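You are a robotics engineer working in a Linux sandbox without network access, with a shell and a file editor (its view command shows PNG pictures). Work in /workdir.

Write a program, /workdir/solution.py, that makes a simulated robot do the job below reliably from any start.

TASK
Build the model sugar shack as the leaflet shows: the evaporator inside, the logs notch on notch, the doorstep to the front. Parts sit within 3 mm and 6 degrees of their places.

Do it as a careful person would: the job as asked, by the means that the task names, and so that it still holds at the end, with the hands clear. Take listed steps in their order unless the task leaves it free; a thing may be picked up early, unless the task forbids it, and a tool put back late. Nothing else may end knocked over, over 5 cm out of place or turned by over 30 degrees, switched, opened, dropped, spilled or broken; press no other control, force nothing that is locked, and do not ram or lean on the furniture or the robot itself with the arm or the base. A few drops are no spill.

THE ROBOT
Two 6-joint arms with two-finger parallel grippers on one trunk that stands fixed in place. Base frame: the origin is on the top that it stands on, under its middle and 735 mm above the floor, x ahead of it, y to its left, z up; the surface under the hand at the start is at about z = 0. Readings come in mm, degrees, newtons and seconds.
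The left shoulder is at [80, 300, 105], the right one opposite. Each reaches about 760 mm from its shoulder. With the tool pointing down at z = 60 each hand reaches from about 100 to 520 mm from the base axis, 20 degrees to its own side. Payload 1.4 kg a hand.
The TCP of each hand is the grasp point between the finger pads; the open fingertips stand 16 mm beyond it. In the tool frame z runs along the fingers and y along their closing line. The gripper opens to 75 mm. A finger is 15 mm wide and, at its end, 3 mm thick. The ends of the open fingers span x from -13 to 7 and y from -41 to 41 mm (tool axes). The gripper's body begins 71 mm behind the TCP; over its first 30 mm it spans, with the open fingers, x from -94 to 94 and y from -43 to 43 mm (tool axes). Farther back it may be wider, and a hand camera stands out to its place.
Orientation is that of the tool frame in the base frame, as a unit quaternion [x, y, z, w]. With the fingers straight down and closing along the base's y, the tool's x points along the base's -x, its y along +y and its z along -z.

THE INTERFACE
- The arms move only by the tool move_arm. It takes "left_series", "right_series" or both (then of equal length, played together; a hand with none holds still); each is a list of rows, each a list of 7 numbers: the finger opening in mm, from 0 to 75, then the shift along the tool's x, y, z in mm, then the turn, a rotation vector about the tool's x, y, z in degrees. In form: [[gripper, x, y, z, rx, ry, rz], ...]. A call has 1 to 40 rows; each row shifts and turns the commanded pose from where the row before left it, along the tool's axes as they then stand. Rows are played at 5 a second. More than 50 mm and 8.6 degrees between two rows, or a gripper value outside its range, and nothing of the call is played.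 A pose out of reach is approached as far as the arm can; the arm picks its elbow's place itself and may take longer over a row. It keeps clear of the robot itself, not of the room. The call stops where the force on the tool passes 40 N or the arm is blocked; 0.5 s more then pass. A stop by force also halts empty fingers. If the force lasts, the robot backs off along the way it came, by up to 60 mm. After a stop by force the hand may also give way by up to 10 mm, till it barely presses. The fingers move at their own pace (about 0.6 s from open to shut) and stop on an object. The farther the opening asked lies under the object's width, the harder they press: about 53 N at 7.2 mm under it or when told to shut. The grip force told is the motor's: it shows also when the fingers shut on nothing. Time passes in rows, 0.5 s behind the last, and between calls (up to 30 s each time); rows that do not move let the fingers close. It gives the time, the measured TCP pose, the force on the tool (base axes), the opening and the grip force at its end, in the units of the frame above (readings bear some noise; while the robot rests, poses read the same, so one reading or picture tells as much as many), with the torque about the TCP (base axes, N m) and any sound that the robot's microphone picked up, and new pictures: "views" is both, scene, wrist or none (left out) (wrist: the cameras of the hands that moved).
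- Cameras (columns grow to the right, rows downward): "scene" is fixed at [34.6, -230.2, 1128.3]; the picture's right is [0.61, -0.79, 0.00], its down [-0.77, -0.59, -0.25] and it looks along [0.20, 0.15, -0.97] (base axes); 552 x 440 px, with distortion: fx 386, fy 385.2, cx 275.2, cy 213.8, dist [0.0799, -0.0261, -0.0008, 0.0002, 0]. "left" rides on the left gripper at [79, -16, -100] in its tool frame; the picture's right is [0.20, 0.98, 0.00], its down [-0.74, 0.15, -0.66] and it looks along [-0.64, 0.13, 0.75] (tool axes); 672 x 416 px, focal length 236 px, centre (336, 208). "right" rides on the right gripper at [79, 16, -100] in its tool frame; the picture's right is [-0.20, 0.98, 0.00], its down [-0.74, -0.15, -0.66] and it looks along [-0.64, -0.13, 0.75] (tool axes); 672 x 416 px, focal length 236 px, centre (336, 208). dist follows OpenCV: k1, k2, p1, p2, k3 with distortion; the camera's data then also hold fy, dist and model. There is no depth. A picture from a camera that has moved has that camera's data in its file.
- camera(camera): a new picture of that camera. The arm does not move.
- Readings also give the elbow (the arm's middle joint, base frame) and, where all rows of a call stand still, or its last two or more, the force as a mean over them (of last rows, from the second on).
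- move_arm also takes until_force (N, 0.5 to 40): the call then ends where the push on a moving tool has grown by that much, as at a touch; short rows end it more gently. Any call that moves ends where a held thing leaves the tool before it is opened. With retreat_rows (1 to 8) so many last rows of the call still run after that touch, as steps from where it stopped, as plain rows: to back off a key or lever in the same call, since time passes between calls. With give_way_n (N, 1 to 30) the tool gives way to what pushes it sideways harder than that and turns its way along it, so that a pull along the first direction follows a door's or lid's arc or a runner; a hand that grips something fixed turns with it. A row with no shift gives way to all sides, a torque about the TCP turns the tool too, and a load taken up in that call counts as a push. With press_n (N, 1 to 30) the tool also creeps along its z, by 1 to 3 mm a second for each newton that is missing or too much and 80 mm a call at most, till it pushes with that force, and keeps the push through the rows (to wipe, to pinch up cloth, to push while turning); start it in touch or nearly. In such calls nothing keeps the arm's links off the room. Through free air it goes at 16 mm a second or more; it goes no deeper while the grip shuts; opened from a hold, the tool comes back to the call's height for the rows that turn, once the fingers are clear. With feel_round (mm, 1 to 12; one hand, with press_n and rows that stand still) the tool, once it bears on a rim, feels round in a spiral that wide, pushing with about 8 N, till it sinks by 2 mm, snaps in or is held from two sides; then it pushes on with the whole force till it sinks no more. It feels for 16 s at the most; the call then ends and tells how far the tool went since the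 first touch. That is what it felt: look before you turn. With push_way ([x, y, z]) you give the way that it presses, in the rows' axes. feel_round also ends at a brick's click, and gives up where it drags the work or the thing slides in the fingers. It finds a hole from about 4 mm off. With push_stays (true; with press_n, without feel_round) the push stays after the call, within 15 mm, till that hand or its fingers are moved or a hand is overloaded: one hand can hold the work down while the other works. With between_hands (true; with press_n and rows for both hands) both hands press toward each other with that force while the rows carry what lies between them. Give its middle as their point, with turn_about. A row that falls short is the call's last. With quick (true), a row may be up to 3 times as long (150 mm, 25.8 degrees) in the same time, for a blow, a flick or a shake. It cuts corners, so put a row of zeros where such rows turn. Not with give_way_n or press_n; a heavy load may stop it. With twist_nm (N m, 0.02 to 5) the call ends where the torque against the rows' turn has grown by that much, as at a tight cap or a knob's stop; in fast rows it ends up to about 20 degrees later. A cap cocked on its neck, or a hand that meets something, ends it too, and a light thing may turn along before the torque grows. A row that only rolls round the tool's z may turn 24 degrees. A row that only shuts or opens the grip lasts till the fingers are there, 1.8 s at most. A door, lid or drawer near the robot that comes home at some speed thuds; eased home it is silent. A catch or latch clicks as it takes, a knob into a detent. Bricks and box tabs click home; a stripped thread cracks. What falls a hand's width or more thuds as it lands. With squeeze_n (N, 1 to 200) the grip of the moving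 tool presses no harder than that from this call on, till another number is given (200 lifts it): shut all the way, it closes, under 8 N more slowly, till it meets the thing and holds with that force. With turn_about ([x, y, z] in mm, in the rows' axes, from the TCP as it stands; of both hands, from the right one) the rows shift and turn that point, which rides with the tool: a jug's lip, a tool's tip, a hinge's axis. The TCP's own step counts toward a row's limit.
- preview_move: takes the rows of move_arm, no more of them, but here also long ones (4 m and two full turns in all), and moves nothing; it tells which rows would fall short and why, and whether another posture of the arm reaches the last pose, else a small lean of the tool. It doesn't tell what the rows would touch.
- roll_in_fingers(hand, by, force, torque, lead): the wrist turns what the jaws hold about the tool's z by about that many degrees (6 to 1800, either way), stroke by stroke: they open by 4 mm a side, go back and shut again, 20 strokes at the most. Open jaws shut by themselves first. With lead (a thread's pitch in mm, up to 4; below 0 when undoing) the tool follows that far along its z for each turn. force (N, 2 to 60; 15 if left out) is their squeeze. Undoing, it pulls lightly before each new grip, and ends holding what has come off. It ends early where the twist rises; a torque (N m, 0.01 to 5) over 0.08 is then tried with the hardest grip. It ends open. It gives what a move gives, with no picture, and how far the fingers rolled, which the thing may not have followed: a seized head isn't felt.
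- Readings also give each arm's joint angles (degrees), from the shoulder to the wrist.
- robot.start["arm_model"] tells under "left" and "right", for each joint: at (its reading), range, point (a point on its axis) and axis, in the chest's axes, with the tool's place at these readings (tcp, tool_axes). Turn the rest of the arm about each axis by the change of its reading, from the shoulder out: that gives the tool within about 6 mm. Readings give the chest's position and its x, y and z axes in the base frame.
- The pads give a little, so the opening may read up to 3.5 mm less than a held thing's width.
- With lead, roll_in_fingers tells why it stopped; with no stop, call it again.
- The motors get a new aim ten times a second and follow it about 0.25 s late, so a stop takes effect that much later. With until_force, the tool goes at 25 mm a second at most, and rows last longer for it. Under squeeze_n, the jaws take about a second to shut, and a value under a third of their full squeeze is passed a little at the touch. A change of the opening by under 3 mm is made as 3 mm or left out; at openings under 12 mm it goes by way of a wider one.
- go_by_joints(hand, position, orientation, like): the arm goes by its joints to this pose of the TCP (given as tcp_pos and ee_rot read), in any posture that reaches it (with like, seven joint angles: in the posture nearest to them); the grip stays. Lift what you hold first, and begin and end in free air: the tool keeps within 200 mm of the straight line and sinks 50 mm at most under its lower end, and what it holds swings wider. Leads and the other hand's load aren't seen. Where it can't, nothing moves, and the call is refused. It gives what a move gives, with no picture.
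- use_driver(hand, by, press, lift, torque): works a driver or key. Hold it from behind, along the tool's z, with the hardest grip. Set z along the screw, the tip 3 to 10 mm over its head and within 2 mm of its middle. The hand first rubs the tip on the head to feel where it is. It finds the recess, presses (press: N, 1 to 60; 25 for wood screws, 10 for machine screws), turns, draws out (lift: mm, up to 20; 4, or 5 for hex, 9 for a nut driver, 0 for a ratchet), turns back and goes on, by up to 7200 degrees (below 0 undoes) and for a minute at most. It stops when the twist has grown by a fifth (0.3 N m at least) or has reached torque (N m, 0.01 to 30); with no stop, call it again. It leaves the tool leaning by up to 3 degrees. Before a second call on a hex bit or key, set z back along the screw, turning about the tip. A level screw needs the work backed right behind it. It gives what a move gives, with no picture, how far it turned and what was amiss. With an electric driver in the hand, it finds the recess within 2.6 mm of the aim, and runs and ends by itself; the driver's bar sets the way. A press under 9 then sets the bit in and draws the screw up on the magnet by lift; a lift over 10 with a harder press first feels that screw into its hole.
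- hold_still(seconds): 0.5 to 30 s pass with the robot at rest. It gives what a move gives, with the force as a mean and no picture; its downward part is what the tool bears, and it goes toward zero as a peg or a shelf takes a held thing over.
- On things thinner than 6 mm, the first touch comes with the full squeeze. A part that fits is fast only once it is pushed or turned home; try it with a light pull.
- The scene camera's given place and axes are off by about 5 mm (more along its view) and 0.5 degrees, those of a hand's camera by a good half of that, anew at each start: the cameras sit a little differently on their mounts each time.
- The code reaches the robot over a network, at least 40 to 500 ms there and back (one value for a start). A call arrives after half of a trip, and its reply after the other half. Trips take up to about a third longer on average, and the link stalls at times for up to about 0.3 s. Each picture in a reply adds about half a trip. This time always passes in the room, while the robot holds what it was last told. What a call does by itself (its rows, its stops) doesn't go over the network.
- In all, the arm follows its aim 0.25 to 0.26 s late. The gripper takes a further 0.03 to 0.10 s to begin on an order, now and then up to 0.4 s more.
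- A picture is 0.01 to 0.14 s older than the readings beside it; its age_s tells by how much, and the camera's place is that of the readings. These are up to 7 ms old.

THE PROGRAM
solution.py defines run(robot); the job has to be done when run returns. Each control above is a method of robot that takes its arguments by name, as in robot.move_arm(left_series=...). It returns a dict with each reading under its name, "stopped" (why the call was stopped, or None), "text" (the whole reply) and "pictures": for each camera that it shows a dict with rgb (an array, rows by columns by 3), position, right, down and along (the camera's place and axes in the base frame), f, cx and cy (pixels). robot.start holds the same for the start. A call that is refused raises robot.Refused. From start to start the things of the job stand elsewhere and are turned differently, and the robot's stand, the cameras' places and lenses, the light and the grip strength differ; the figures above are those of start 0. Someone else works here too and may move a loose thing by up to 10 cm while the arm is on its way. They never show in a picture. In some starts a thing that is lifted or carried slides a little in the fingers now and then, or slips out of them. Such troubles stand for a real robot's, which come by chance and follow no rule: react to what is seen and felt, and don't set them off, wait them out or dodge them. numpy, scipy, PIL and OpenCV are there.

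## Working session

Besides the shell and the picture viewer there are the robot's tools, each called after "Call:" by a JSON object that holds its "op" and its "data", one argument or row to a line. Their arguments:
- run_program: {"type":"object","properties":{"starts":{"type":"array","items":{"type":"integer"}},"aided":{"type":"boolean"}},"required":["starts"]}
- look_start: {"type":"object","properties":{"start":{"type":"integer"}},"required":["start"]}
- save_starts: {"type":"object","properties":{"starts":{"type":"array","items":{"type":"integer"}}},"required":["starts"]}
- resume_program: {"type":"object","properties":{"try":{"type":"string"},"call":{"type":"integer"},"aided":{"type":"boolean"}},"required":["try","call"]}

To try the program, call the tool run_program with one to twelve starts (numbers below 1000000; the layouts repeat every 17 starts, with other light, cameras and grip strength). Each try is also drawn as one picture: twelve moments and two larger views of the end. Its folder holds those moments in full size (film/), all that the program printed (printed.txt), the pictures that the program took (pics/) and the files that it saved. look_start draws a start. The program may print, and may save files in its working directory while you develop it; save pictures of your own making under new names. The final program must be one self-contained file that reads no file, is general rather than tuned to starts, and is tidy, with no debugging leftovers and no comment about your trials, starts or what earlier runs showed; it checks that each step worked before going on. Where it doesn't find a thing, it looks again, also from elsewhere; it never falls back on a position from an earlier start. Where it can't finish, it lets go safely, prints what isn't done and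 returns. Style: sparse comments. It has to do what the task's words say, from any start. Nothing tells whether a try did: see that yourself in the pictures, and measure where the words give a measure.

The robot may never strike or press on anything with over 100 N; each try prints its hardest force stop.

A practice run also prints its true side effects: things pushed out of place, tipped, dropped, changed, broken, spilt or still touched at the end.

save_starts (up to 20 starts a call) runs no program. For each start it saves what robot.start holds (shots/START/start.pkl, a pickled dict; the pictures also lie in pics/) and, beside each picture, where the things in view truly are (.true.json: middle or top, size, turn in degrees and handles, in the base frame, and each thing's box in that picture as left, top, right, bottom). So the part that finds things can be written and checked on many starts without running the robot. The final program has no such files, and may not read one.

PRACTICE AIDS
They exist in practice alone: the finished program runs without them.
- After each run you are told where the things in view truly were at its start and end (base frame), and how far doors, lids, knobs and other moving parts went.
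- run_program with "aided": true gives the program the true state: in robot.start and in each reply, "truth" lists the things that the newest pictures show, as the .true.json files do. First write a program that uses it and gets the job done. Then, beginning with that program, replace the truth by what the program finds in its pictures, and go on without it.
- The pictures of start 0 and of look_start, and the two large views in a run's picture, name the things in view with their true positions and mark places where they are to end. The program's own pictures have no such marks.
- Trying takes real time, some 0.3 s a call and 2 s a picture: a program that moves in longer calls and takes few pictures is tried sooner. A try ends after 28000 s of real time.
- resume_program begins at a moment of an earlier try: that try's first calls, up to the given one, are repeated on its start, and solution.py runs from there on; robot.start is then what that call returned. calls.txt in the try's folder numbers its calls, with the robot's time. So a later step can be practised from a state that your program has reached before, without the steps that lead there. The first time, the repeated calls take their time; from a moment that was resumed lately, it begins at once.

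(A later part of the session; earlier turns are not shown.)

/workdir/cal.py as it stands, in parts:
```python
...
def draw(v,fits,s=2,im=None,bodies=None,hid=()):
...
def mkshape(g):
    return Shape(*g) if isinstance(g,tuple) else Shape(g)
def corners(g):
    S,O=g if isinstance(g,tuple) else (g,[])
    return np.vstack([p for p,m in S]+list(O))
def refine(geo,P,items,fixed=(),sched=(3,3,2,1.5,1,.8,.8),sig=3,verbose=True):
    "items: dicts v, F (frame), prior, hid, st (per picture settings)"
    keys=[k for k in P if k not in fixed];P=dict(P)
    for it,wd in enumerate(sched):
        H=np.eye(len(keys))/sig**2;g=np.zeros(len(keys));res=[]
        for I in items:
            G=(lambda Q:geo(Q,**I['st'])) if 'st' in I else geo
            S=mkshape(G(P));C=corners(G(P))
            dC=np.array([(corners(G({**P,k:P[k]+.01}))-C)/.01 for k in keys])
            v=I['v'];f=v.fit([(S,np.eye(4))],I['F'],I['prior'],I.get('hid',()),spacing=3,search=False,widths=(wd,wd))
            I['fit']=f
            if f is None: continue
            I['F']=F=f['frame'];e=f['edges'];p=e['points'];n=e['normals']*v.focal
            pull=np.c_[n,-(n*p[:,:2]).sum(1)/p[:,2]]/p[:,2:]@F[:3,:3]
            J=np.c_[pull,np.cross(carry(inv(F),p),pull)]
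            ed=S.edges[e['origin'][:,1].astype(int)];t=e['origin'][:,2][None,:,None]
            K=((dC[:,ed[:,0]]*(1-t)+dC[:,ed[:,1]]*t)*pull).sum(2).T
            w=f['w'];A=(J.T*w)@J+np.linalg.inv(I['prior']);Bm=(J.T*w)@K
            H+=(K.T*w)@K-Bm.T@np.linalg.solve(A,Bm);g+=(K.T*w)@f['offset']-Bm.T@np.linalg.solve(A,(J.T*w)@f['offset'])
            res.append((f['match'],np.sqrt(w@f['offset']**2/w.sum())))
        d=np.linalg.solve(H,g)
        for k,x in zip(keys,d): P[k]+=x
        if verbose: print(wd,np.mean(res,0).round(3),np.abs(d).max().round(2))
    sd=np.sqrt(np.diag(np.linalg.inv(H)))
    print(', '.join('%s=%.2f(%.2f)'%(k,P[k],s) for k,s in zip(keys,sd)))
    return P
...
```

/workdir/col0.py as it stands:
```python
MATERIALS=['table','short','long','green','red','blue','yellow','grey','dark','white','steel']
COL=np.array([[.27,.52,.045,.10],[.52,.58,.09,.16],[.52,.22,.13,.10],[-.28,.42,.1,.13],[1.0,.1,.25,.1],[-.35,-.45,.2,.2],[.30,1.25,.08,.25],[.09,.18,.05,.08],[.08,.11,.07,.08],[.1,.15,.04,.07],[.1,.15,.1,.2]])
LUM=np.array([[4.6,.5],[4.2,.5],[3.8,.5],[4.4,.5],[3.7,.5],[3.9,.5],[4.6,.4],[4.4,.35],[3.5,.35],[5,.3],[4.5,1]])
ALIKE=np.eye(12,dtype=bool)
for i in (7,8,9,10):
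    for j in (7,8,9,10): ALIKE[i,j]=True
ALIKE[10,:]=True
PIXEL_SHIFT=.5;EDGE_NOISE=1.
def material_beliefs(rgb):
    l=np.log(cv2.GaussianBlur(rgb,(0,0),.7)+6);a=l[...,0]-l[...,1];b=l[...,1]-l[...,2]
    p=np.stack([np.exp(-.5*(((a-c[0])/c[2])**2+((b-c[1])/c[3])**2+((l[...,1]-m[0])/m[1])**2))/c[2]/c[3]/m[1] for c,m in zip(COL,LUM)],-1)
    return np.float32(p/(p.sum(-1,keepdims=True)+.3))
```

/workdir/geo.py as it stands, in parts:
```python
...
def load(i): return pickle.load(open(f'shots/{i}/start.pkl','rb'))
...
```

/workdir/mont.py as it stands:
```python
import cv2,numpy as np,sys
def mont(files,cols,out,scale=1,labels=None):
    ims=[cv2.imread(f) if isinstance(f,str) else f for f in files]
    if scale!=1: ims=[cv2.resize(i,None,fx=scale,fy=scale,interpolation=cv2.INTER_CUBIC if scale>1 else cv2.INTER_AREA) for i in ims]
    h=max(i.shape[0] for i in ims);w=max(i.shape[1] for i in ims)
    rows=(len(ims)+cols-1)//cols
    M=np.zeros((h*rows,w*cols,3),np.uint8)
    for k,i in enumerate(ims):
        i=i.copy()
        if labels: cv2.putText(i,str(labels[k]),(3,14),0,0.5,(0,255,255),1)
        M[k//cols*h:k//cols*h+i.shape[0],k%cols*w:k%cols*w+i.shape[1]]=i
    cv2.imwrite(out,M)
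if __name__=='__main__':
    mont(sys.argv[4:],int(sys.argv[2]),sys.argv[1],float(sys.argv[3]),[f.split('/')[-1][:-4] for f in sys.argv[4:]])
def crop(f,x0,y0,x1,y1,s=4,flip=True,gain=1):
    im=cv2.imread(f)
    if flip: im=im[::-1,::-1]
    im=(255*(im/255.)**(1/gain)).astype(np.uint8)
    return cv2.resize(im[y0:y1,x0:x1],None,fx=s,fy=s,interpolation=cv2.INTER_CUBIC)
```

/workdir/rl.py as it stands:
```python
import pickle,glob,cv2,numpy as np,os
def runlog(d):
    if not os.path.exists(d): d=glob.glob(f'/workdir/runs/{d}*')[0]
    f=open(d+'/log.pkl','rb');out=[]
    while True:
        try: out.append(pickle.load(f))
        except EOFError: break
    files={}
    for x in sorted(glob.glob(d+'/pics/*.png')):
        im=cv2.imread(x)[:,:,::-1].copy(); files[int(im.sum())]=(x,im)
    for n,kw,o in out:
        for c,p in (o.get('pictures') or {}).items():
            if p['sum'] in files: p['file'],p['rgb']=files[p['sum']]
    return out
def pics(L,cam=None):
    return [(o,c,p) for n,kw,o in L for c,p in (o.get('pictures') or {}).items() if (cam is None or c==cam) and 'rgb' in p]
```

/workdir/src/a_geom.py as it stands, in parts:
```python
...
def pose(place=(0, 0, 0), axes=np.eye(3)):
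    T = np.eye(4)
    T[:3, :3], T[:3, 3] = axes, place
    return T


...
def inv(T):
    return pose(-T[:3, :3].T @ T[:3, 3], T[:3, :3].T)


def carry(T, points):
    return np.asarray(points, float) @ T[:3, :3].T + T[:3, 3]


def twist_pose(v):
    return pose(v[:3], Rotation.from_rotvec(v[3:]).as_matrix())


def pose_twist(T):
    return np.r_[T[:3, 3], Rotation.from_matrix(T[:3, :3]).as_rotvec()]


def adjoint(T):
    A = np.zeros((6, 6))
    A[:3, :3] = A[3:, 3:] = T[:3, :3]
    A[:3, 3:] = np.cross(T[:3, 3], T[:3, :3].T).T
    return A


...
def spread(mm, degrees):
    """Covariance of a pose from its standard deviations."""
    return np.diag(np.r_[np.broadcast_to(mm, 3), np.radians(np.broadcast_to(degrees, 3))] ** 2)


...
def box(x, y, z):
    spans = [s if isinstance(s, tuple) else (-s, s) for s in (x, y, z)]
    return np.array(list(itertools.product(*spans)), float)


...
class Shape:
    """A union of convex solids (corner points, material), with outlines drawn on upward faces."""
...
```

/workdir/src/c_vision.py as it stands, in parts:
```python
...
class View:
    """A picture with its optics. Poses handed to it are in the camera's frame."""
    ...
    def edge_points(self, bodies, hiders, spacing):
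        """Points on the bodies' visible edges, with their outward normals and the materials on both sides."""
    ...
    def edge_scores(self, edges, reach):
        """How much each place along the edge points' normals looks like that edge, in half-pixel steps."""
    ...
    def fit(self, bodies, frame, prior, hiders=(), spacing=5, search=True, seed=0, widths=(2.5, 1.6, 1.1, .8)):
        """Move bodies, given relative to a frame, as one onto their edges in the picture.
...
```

View /workdir/view/f.png

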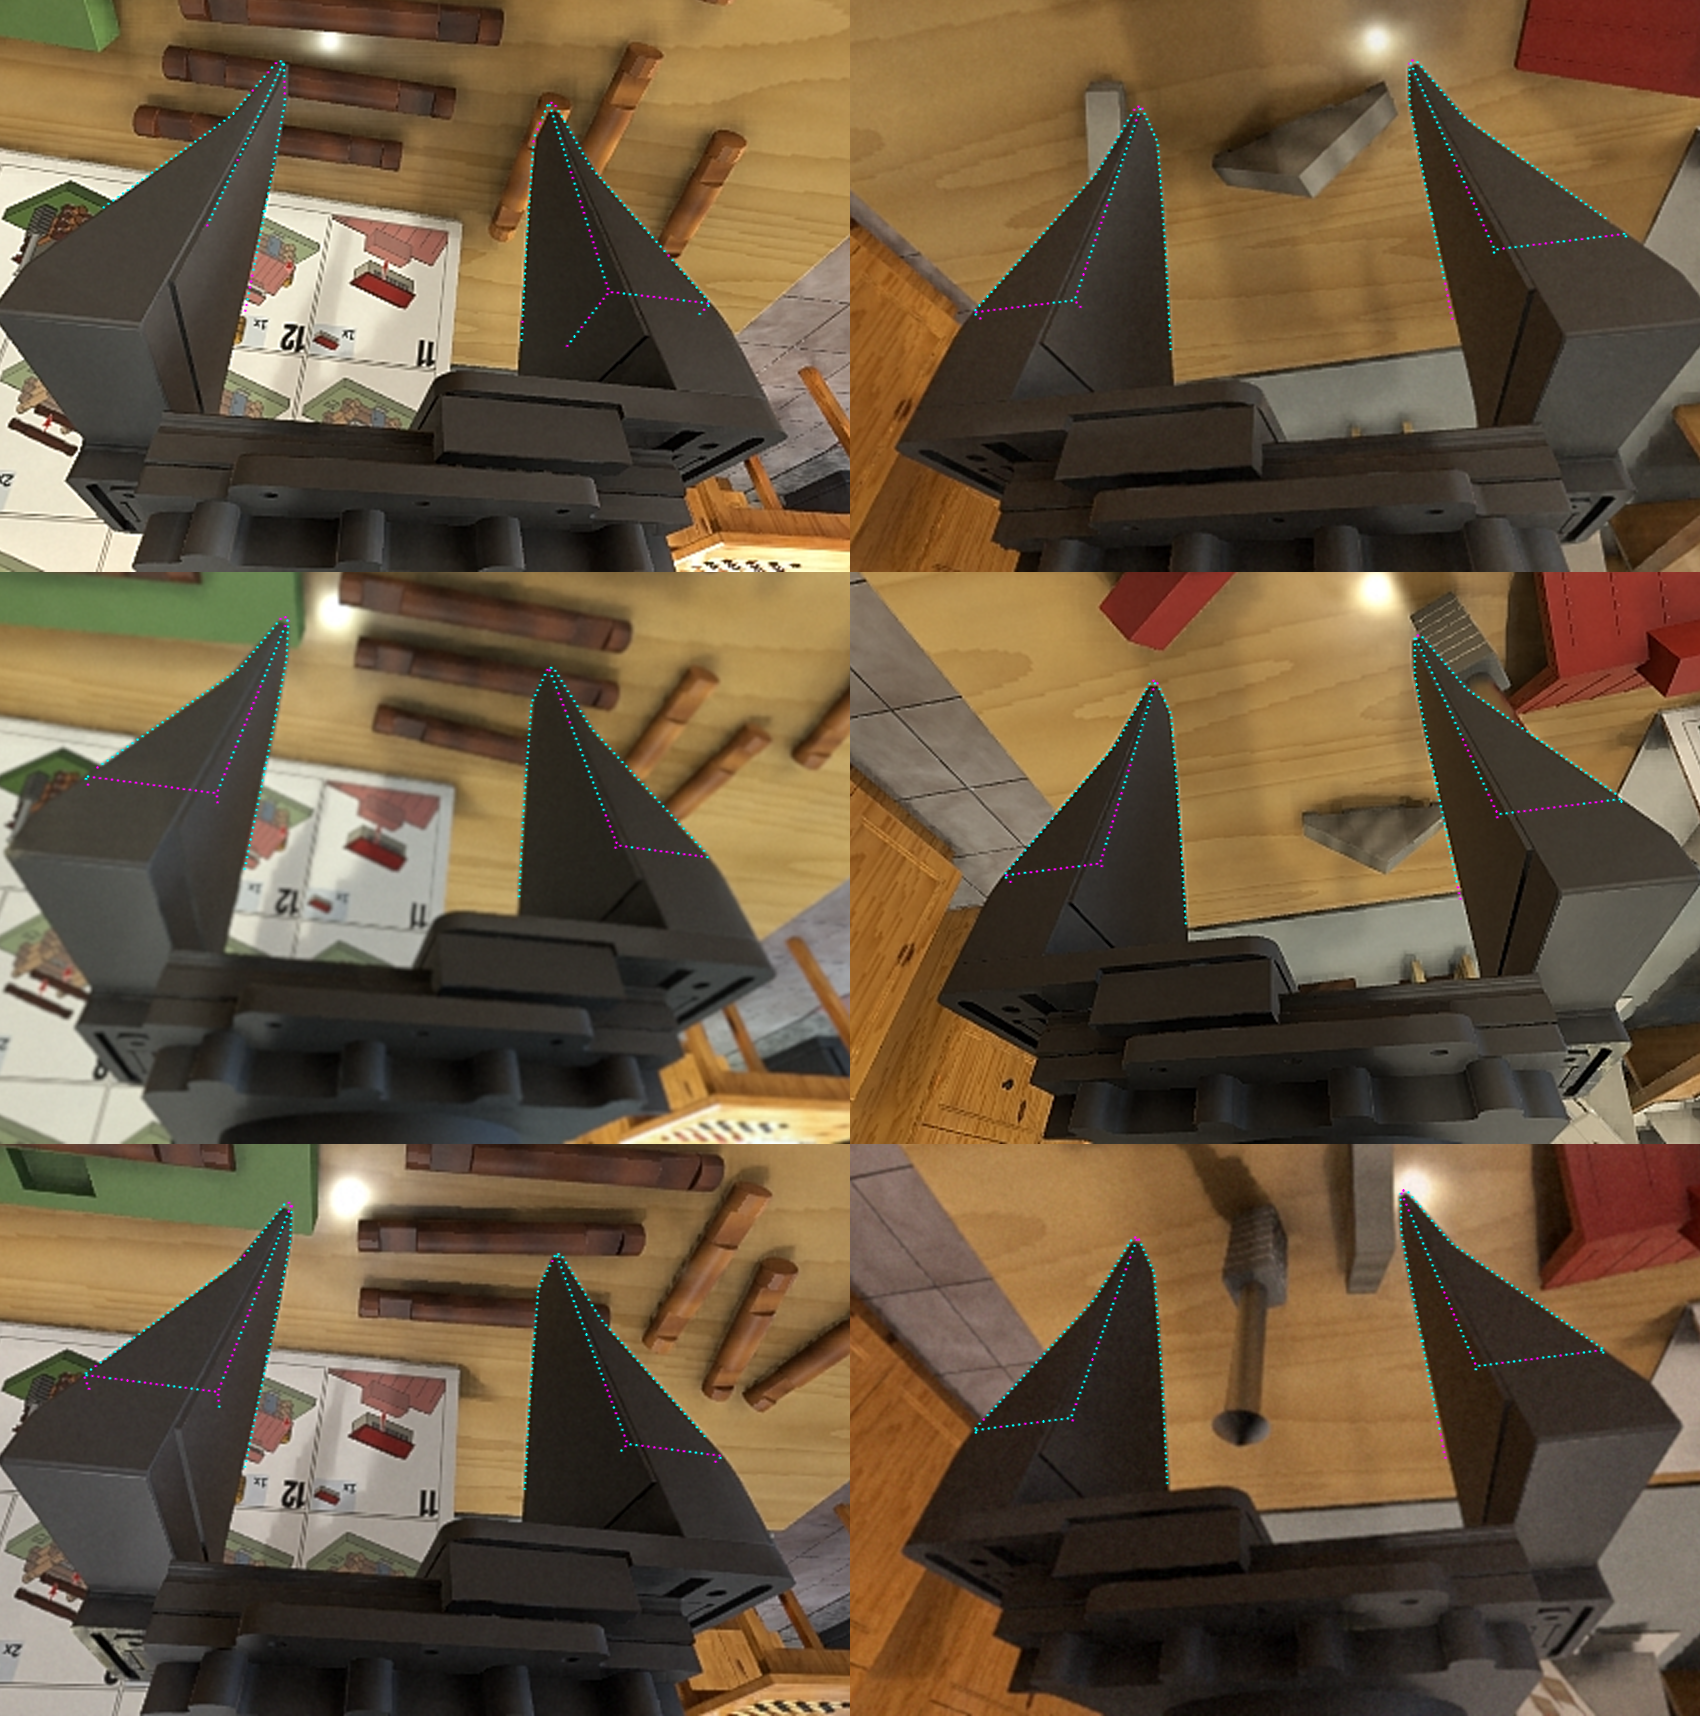

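```bash
cd /workdir && cat > ba.py <<'E'
from cal import *
def jac(v,e,F):
    p=e['points'];n=e['normals']*v.focal
    pull=np.c_[n,-(n*p[:,:2]).sum(1)/p[:,2]]/p[:,2:]@F[:3,:3]
    return pull,np.c_[pull,np.cross(carry(inv(F),p),pull)]
def offsets(v,e,width):
    reach=int(2.5*width+1.5)
    scores,contrast=v.edge_scores(e,reach);steps=np.arange(-reach,reach+.1,.5)
    peak=(contrast[:,1:-1]>=contrast[:,:-2])&(contrast[:,1:-1]>=contrast[:,2:])
    k=1+(scores[:,1:-1]*peak*np.exp(-.5*(steps[1:-1]/(1.5*width))**2)).argmax(1);rows=np.arange(len(k))
    a,b,c=(contrast[rows,k+i] for i in (-1,0,1))
    return steps[k]+np.clip(.25*(c-a)/np.maximum(2*b-a-c,1e-6),-.25,.25),scores[rows,k]*peak[rows,k-1]
def ba(geo,P,sig,items,sched=(3,3,2,1.5,1,.8,.8),P0=None,nosharp=False,verbose=True,spacing=3):
    "geo(P,**st)->list of solids specs (one per body) in the common frame; items: v,F,F0,prior,hid(callable of F or list)"
    keys=[k for k in P if sig.get(k,sig.get('*',3))>0];P=dict(P);P0=dict(P0 or P);s0=np.array([sig.get(k,sig.get('*',3)) for k in keys],float)
    for wd in sched:
        cache={};blocks=[]
        for I in items:
            st=I.get('st',{});key=str(st)
            if key not in cache:
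                G=geo(P,**st);S=[mkshape(g) for g in G];C=np.vstack([corners(g) for g in G])
                if nosharp:
                    for s in S: s.sharp[:]=False
                dC=np.array([(np.vstack([corners(g) for g in geo({**P,k:P[k]+.01},**st)])-C)/.01 for k in keys])
                off=np.cumsum([0]+[len(s.corners) for s in S]);E=np.vstack([s.edges+o for s,o in zip(S,off)]);eo=np.cumsum([0]+[len(s.edges) for s in S])
                cache[key]=S,dC,E,eo
            S,dC,E,eo=cache[key];v=I['v'];F=I['F'];hid=I['hid'](F) if callable(I['hid']) else I['hid']
            e=v.edge_points([(s,F) for s in S],hid,spacing)
            if len(e['points'])<5: I['fit']=None;continue
            pull,J=jac(v,e,F);o,q=offsets(v,e,wd)
            ed=E[eo[e['origin'][:,0].astype(int)]+e['origin'][:,1].astype(int)];t=e['origin'][:,2][None,:,None]
            K=((dC[:,ed[:,0]]*(1-t)+dC[:,ed[:,1]]*t)*pull).sum(2).T
            blocks.append([I,e,J,K,o,q*e['weight'],pose_twist(inv(I['F0'])@F),np.zeros(6)])
        d=np.zeros(len(keys));mv=np.array([P[k]-P0[k] for k in keys])
        for _ in range(4):
            H=np.diag(1/s0**2);g=-mv/s0**2;tmp=[]
            for I,e,J,K,o,q,m,c in blocks:
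                w=q*np.clip(1-((o-J@c-K@d)/(2.5*wd))**2,0,1)**2;St=np.linalg.inv(I['prior'])
                A=(J.T*w)@J+St;B=(J.T*w)@K;r=(J.T*w)@o-St@m
                H+=(K.T*w)@K-B.T@np.linalg.solve(A,B);g+=(K.T*w)@o-B.T@np.linalg.solve(A,r);tmp.append((A,B,r,w))
            d=np.linalg.solve(H,g)
            for b,(A,B,r,w) in zip(blocks,tmp): b[7]=np.linalg.solve(A,r-B@d)
        res=[]
        for (I,e,J,K,o,q,m,c),(A,B,r,w) in zip(blocks,tmp):
            I['F']=I['F']@twist_pose(c);rr=o-J@c-K@d
            I['fit']=dict(edges=e,matched=(np.abs(rr)<1.2)&(q>.08*e['weight']),information=(J.T*w)@J)
            res.append((I['fit']['matched'].mean(),np.sqrt(w@rr**2/(w.sum()+1e-9))))
        for k,x in zip(keys,d): P[k]+=x
        if verbose: print(wd,np.mean(res,0).round(3),np.abs(d).max().round(2))
    sd=np.sqrt(np.diag(np.linalg.inv(H)))
    print(', '.join('%s=%.2f(%.2f)'%(k,P[k],s) for k,s in zip(keys,sd)))
    return P
E
cat > fing.py <<'E'
from ba import *
PF=dict(xn=6.5,zt=16,xt=-4,t0=2.2,z1=-10,x1=-17,t1=7.5,z2=-50,x2=-44,t2=25,u=0.)
def fing_geo(P,g=75):
    S=[]
    for s in (-1,1):
        def sec(z,xf,t): return [(x,s*(g/2+P['u']+y),z) for x in (P['xn'],xf) for y in (0,t)]
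        a=sec(P['zt'],P['xt'],P['t0']);b=sec(P['z1'],P['x1'],P['t1']);c=sec(P['z2'],P['x2'],P['t2'])
        S+=[(np.array(a+b),'dark'),(np.array(b+c),'dark')]
    return [S]
from functools import lru_cache
@lru_cache
def body(g=75,z=-44):
    S=[(box((-60,12),(-52,52),(-100,-63)),'dark')]
    for s in (-1,1): S.append((box((-62,8),tuple(sorted((s*(g/2-1),s*(g/2+28)))),(-70,z)),'dark'))
    return Shape(S)
def toolpose(o,c): return pose(o[c+'_tcp_pos'],Rotation.from_quat(o[c+'_ee_rot']).as_matrix())
if __name__=='__main__':
    import geo
    np.set_printoptions(precision=2,suppress=True,linewidth=200)
    items=[]
    S0=mkshape(fing_geo(PF)[0]);S0.sharp[:]=False
    for i in range(17):
        o=geo.load(i)
        for c in ('left','right'):
            v=View(o['pictures'][c]);F=inv(v.camera)@toolpose(o,c);A=adjoint(inv(F))
            pr=A@spread(3,.4)@A.T
            f=v.fit([(S0,np.eye(4))],F,pr,[],spacing=3)
            items.append(dict(v=v,F=f['frame'],F0=F,prior=pr,hid=lambda F:[(body(),F)],st=dict(g=75),c=c))
    P=ba(fing_geo,PF,dict(zt=.01,z2=0,xn=1),items,nosharp=True,sched=(3,3,2,2,1.5,1,.8,.8))
    D=np.array([pose_twist(I['F0']@inv(I['F']))*[1,1,1,57.3,57.3,57.3] for I in items])
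    for k in (0,1): print(D[k::2].mean(0),D[k::2].std(0))
    L=runlog('006');ps=pics(L);ims=[]
    for i in (28,30,32,34,36,38,40,41,42,49):
        o,c,p=ps[i];v=View(p)
        if i==28: F=inv(v.camera)@toolpose(ps[41][0],'left');F=inv(View(ps[41][2]).camera)@toolpose(ps[41][0],'left');A=adjoint(inv(F));pr=A@spread(3,.4)@A.T
        g={32:20,34:0,36:0,38:20}.get(i,75)
        S=mkshape(fing_geo(P,g)[0]);S.sharp[:]=False
        f=v.fit([(S,np.eye(4))],F,pr,[(body(g),F)],spacing=3)
        print(g,pose_twist(F@inv(f['frame']))*[1,1,1,57.3,57.3,57.3],f['match']);ims.append(draw(v,[f])[260:832,250:1100])
    mont(ims[1:5],2,'view/f.png')
    print([ (round(o['left_opening'],1)) for n,kw,o in L if 'left_opening' in o and o['left_opening']<70])
E
python fing.py
```

```text
3 [0.91 0.67] 9.19
3 [0.94 0.62] 1.8
2 [0.95 0.47] 0.66
2 [0.95 0.47] 0.19
1.5 [0.96 0.41] 0.22
1 [0.97 0.34] 0.26
0.8 [0.96 0.3 ] 0.49
0.8 [0.97 0.3 ] 0.28
xn=7.37(0.53), zt=16.00(0.01), xt=-6.01(0.66), t0=1.51(0.17), z1=-12.48(0.48), x1=-27.50(0.71), t1=6.55(0.19), x2=-52.60(0.79), t2=22.12(0.23), u=0.36(0.17)
[-0.33 -0.58 -0.05  0.06  0.02 -0.13] [1.58 1.8  3.09 0.06 0.09 0.11]
[-0.23 -0.73  0.3   0.06 -0.04  0.12] [1.37 1.38 2.64 0.08 0.07 0.15]
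75 [-1.87  0.39 -0.67  0.06 -0.08 -0.23] 0.9771114845711426
75 [-1.89  0.26 -0.46  0.05 -0.06 -0.22] 0.9522380976186643
20 [-1.05  0.32  2.73  0.11 -0.33  0.08] 0.8311518506103622
0 [-1.39 -0.48 -1.23  0.14 -0.13 -0.02] 0.9245143432861052
0 [-1.3  -0.54 -0.44  0.07 -0.21 -0.12] 0.9041254329792612
20 [-1.17 -0.19  3.93  0.08 -0.27  0.07] 0.829642222368245
75 [-1.88  0.69 -1.63  0.12 -0.06 -0.18] 0.9773109535792786
75 [-1.81  0.47 -1.18  0.08 -0.09 -0.2 ] 0.9592108396366906
75 [-1.75  0.51 -1.42  0.08 -0.12 -0.19] 0.9021776309776319
75 [-1.82  0.44 -1.24  0.06 -0.08 -0.16] 0.9773250938473841
[20.4, 20.4, 0.0, 0.0, 0.0, 0.0, 20.0, 20.0]
```

View /workdir/view/f.png

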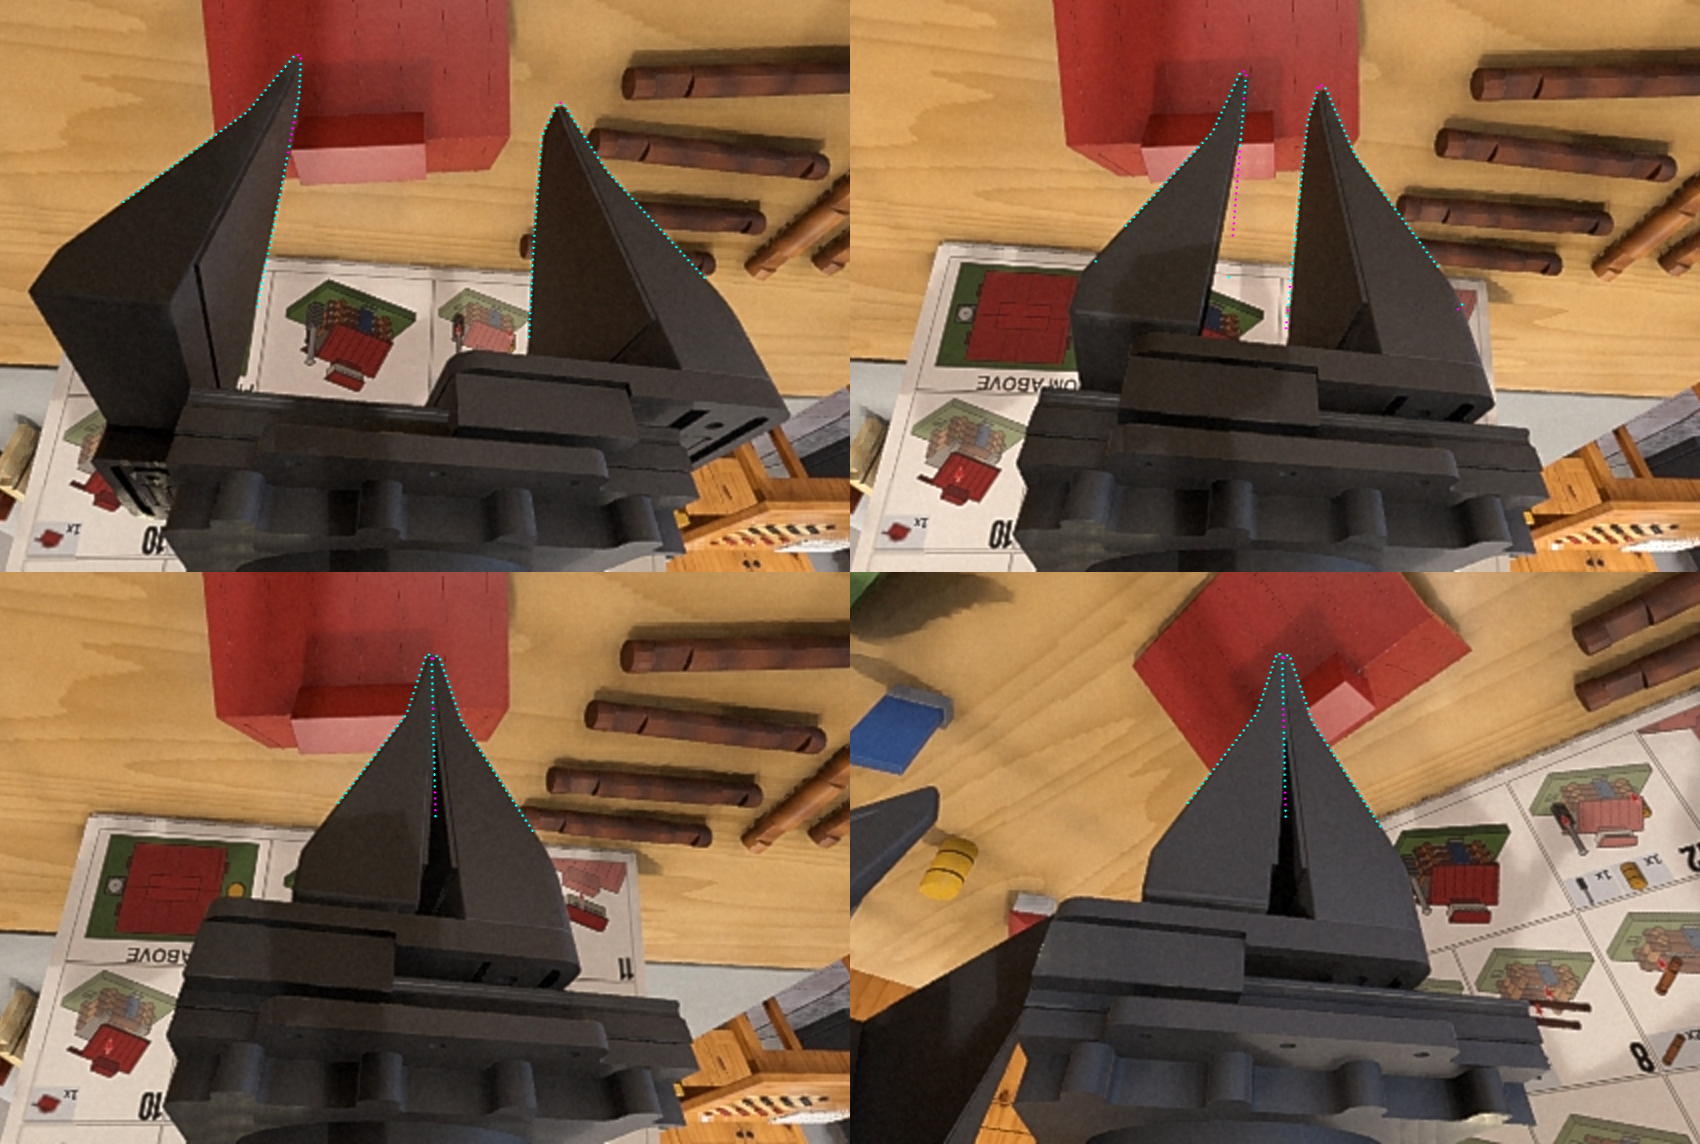

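```bash
cd /workdir && cat > fing.py <<'E'
from ba import *
PF=dict(xn=7,zt=16,xt=-5,t0=1.8,z1=-11,x1=-20,t1=7,z2=-50,x2=-48,t2=23,u=0.,u2=2,m0=-1.5,m1=0,m2=0,m3=0,m4=0,m5=0)
def fing_geo(P,g=75,M=None):
    S=[]
    for s in (-1,1):
        def sec(z,xf,t): return [(x,s*(g/2+y),z) for x in (P['xn'],xf) for y in (P['u']+P['u2']*(16-z)/66,t)]
        a=sec(P['zt'],P['xt'],P['t0']);b=sec(P['z1'],P['x1'],P['t1']);c=sec(P['z2'],P['x2'],P['t2'])
        S+=[(np.array(a+b),'dark'),(np.array(b+c),'dark')]
    if M is not None:
        F=np.array(M);T=inv(F)@inv(twist_pose(np.array([P['m%d'%i] for i in range(6)])*[1,1,1,.01745,.01745,.01745]))@F
        S=[(carry(T,p),m) for p,m in S]
    return [S]
from functools import lru_cache
@lru_cache
def body(g=75,z=-44):
    S=[(box((-60,12),(-52,52),(-100,-63)),'dark')]
    for s in (-1,1): S.append((box((-62,8),tuple(sorted((s*(g/2-1),s*(g/2+28)))),(-70,z)),'dark'))
    return Shape(S)
def toolpose(o,c): return pose(o[c+'_tcp_pos'],Rotation.from_quat(o[c+'_ee_rot']).as_matrix())
if __name__=='__main__':
    import geo
    np.set_printoptions(precision=2,suppress=True,linewidth=200)
    items=[]
    S0=mkshape(fing_geo(PF)[0]);S0.sharp[:]=False
    for i in range(17):
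        o=geo.load(i)
        for c in ('left','right'):
            v=View(o['pictures'][c]);F=inv(v.camera)@toolpose(o,c);A=adjoint(inv(F))
            pr=A@spread(2.5,.3)@A.T
            f=v.fit([(S0,np.eye(4))],F,pr,[],spacing=3)
            items.append(dict(v=v,F=f['frame'],F0=F,prior=pr,hid=lambda F:[(body(),F)],st=dict(g=75),c=c))
    L=runlog('006');ps=pics(L)
    F=inv(View(ps[41][2]).camera)@toolpose(ps[41][0],'left')
    for i in (28,30,32,34,36,38,40,41,42,49):
        o,c,p=ps[i];v=View(p);g={32:20.3,34:0,36:0,38:20}.get(i,75)
        items.append(dict(v=v,F=F,F0=F,prior=spread(.05,.01),hid=[(body(g),F)],st=dict(g=g,M=F.tolist())))
    P=ba(fing_geo,PF,dict(zt=.01,z2=0,xn=.5,m3=.3,m4=.3,m5=.3),items,nosharp=True,sched=(3,3,2,2,1.5,1,.8,.8,.8))
    D=np.array([pose_twist(I['F0']@inv(I['F']))*[1,1,1,57.3,57.3,57.3] for I in items[:34]])
    for k in (0,1): print(D[k::2].mean(0),D[k::2].std(0))
    print([I['fit']['matched'].mean().round(2) for I in items[34:]])
E
python fing.py
```

```text
3 [0.9  0.68] 8.12
3 [0.94 0.58] 1.69
2 [0.96 0.43] 0.55
2 [0.96 0.42] 0.21
1.5 [0.96 0.36] 0.23
1 [0.96 0.3 ] 0.57
0.8 [0.96 0.27] 0.57
0.8 [0.96 0.27] 0.12
0.8 [0.96 0.27] 0.1
xn=6.70(0.34), zt=16.00(0.01), xt=-5.22(0.50), t0=2.72(0.13), z1=-10.68(0.39), x1=-28.78(0.53), t1=7.42(0.16), x2=-58.92(0.81), t2=23.79(0.15), u=0.01(0.10), u2=2.13(0.18), m0=-2.35(0.35), m1=-0.10(0.43), m2=-0.61(0.38), m3=0.13(0.17), m4=0.08(0.13), m5=-0.15(0.08)
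[-0.34 -1.27  0.36  0.04  0.   -0.01] [1.62 1.83 3.09 0.05 0.07 0.1 ]
[-0.21 -1.42  0.75  0.04 -0.03  0.01] [1.39 1.39 2.65 0.06 0.06 0.14]
[np.float64(0.99), np.float64(0.99), np.float64(0.89), np.float64(0.42), np.float64(0.34), np.float64(0.91), np.float64(1.0), np.float64(0.99), np.float64(0.92), np.float64(0.99)]
```

```bash
cd /workdir && sed -i 's/P=ba(fing_geo,PF,dict(zt=.01,z2=0,xn=.5,m3=.3,m4=.3,m5=.3),items,nosharp=True,sched=(3,3,2,2,1.5,1,.8,.8,.8))/P=ba(fing_geo,PF,dict(zt=.5,z2=0,xn=.5,m3=.3,m4=.3,m5=.3,x1=6,x2=8),items+[dict(I) for I in items[34:]*3],nosharp=True,sched=(4,4,3,3,3,2,2,1.5,1,.8))/' fing.py && cat >> fing.py <<'E'
    mont([draw(I['v'],[I['fit']],3)[420:950,500:1500] for I in (items[35],items[36],items[37],items[39])],2,'view/f.png')
E
python fing.py | tail -5
```

```text
0.8 [0.96 0.34] 0.22
xn=7.21(0.33), zt=14.26(0.35), xt=-4.90(0.45), t0=2.05(0.09), z1=-12.21(0.43), x1=-28.49(0.45), t1=6.72(0.11), x2=-57.81(0.71), t2=22.43(0.17), u=-0.58(0.08), u2=2.30(0.13), m0=-1.50(0.18), m1=0.51(0.39), m2=-0.05(0.35), m3=0.22(0.12), m4=-0.19(0.07), m5=-0.06(0.04)
[-0.19 -0.7   0.83  0.05 -0.02 -0.02] [1.59 1.8  3.07 0.05 0.07 0.1 ]
[-0.35 -0.85  1.24  0.06 -0.01  0.02] [1.37 1.37 2.62 0.05 0.06 0.14]
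[np.float64(0.98), np.float64(0.99), np.float64(0.74), np.float64(0.95), np.float64(0.95), np.float64(0.76), np.float64(0.99), np.float64(0.98), np.float64(0.93), np.float64(0.99)]
```

View /workdir/view/f.png

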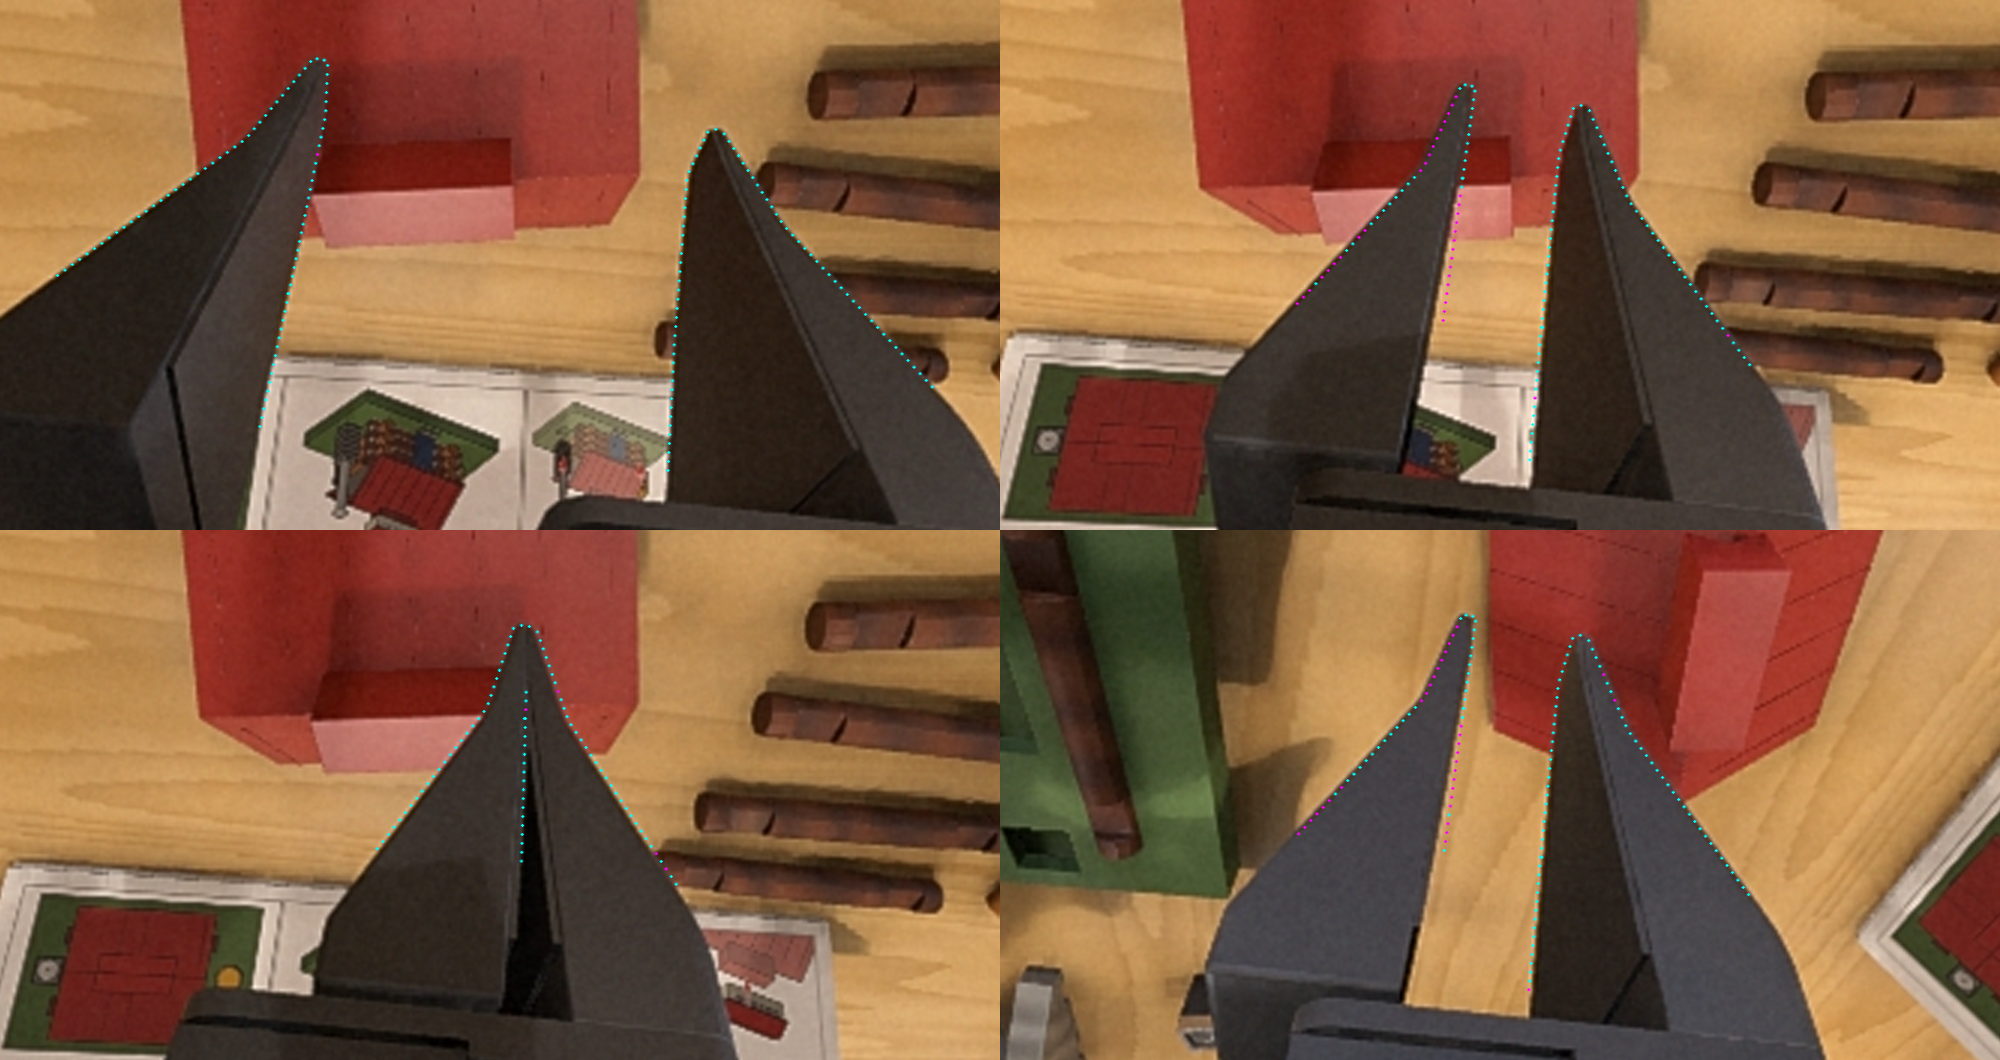

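```bash
cd /workdir && sed -i 's/for i in (28,30,32,34,36,38,40,41,42,49):/for i in (28,30,32,38,32,38,40,41,42,49):/' fing.py && python fing.py | tail -5
```

```text
0.8 [0.99 0.24] 0.03
xn=6.41(0.33), zt=15.09(0.35), xt=-5.20(0.44), t0=2.90(0.09), z1=-11.35(0.43), x1=-30.10(0.45), t1=7.58(0.11), x2=-61.86(0.72), t2=23.71(0.18), u=-0.16(0.07), u2=3.15(0.12), m0=-1.31(0.18), m1=0.34(0.39), m2=-1.24(0.35), m3=0.06(0.12), m4=-0.34(0.07), m5=-0.01(0.04)
[-0.34 -0.78 -0.07  0.02 -0.03  0.01] [1.61 1.83 3.1  0.06 0.08 0.1 ]
[-0.2  -0.91  0.34  0.03 -0.   -0.02] [1.39 1.39 2.67 0.06 0.06 0.14]
[np.float64(0.99), np.float64(1.0), np.float64(0.99), np.float64(1.0), np.float64(0.99), np.float64(1.0), np.float64(0.99), np.float64(0.97), np.float64(0.94), np.float64(0.99)]
```

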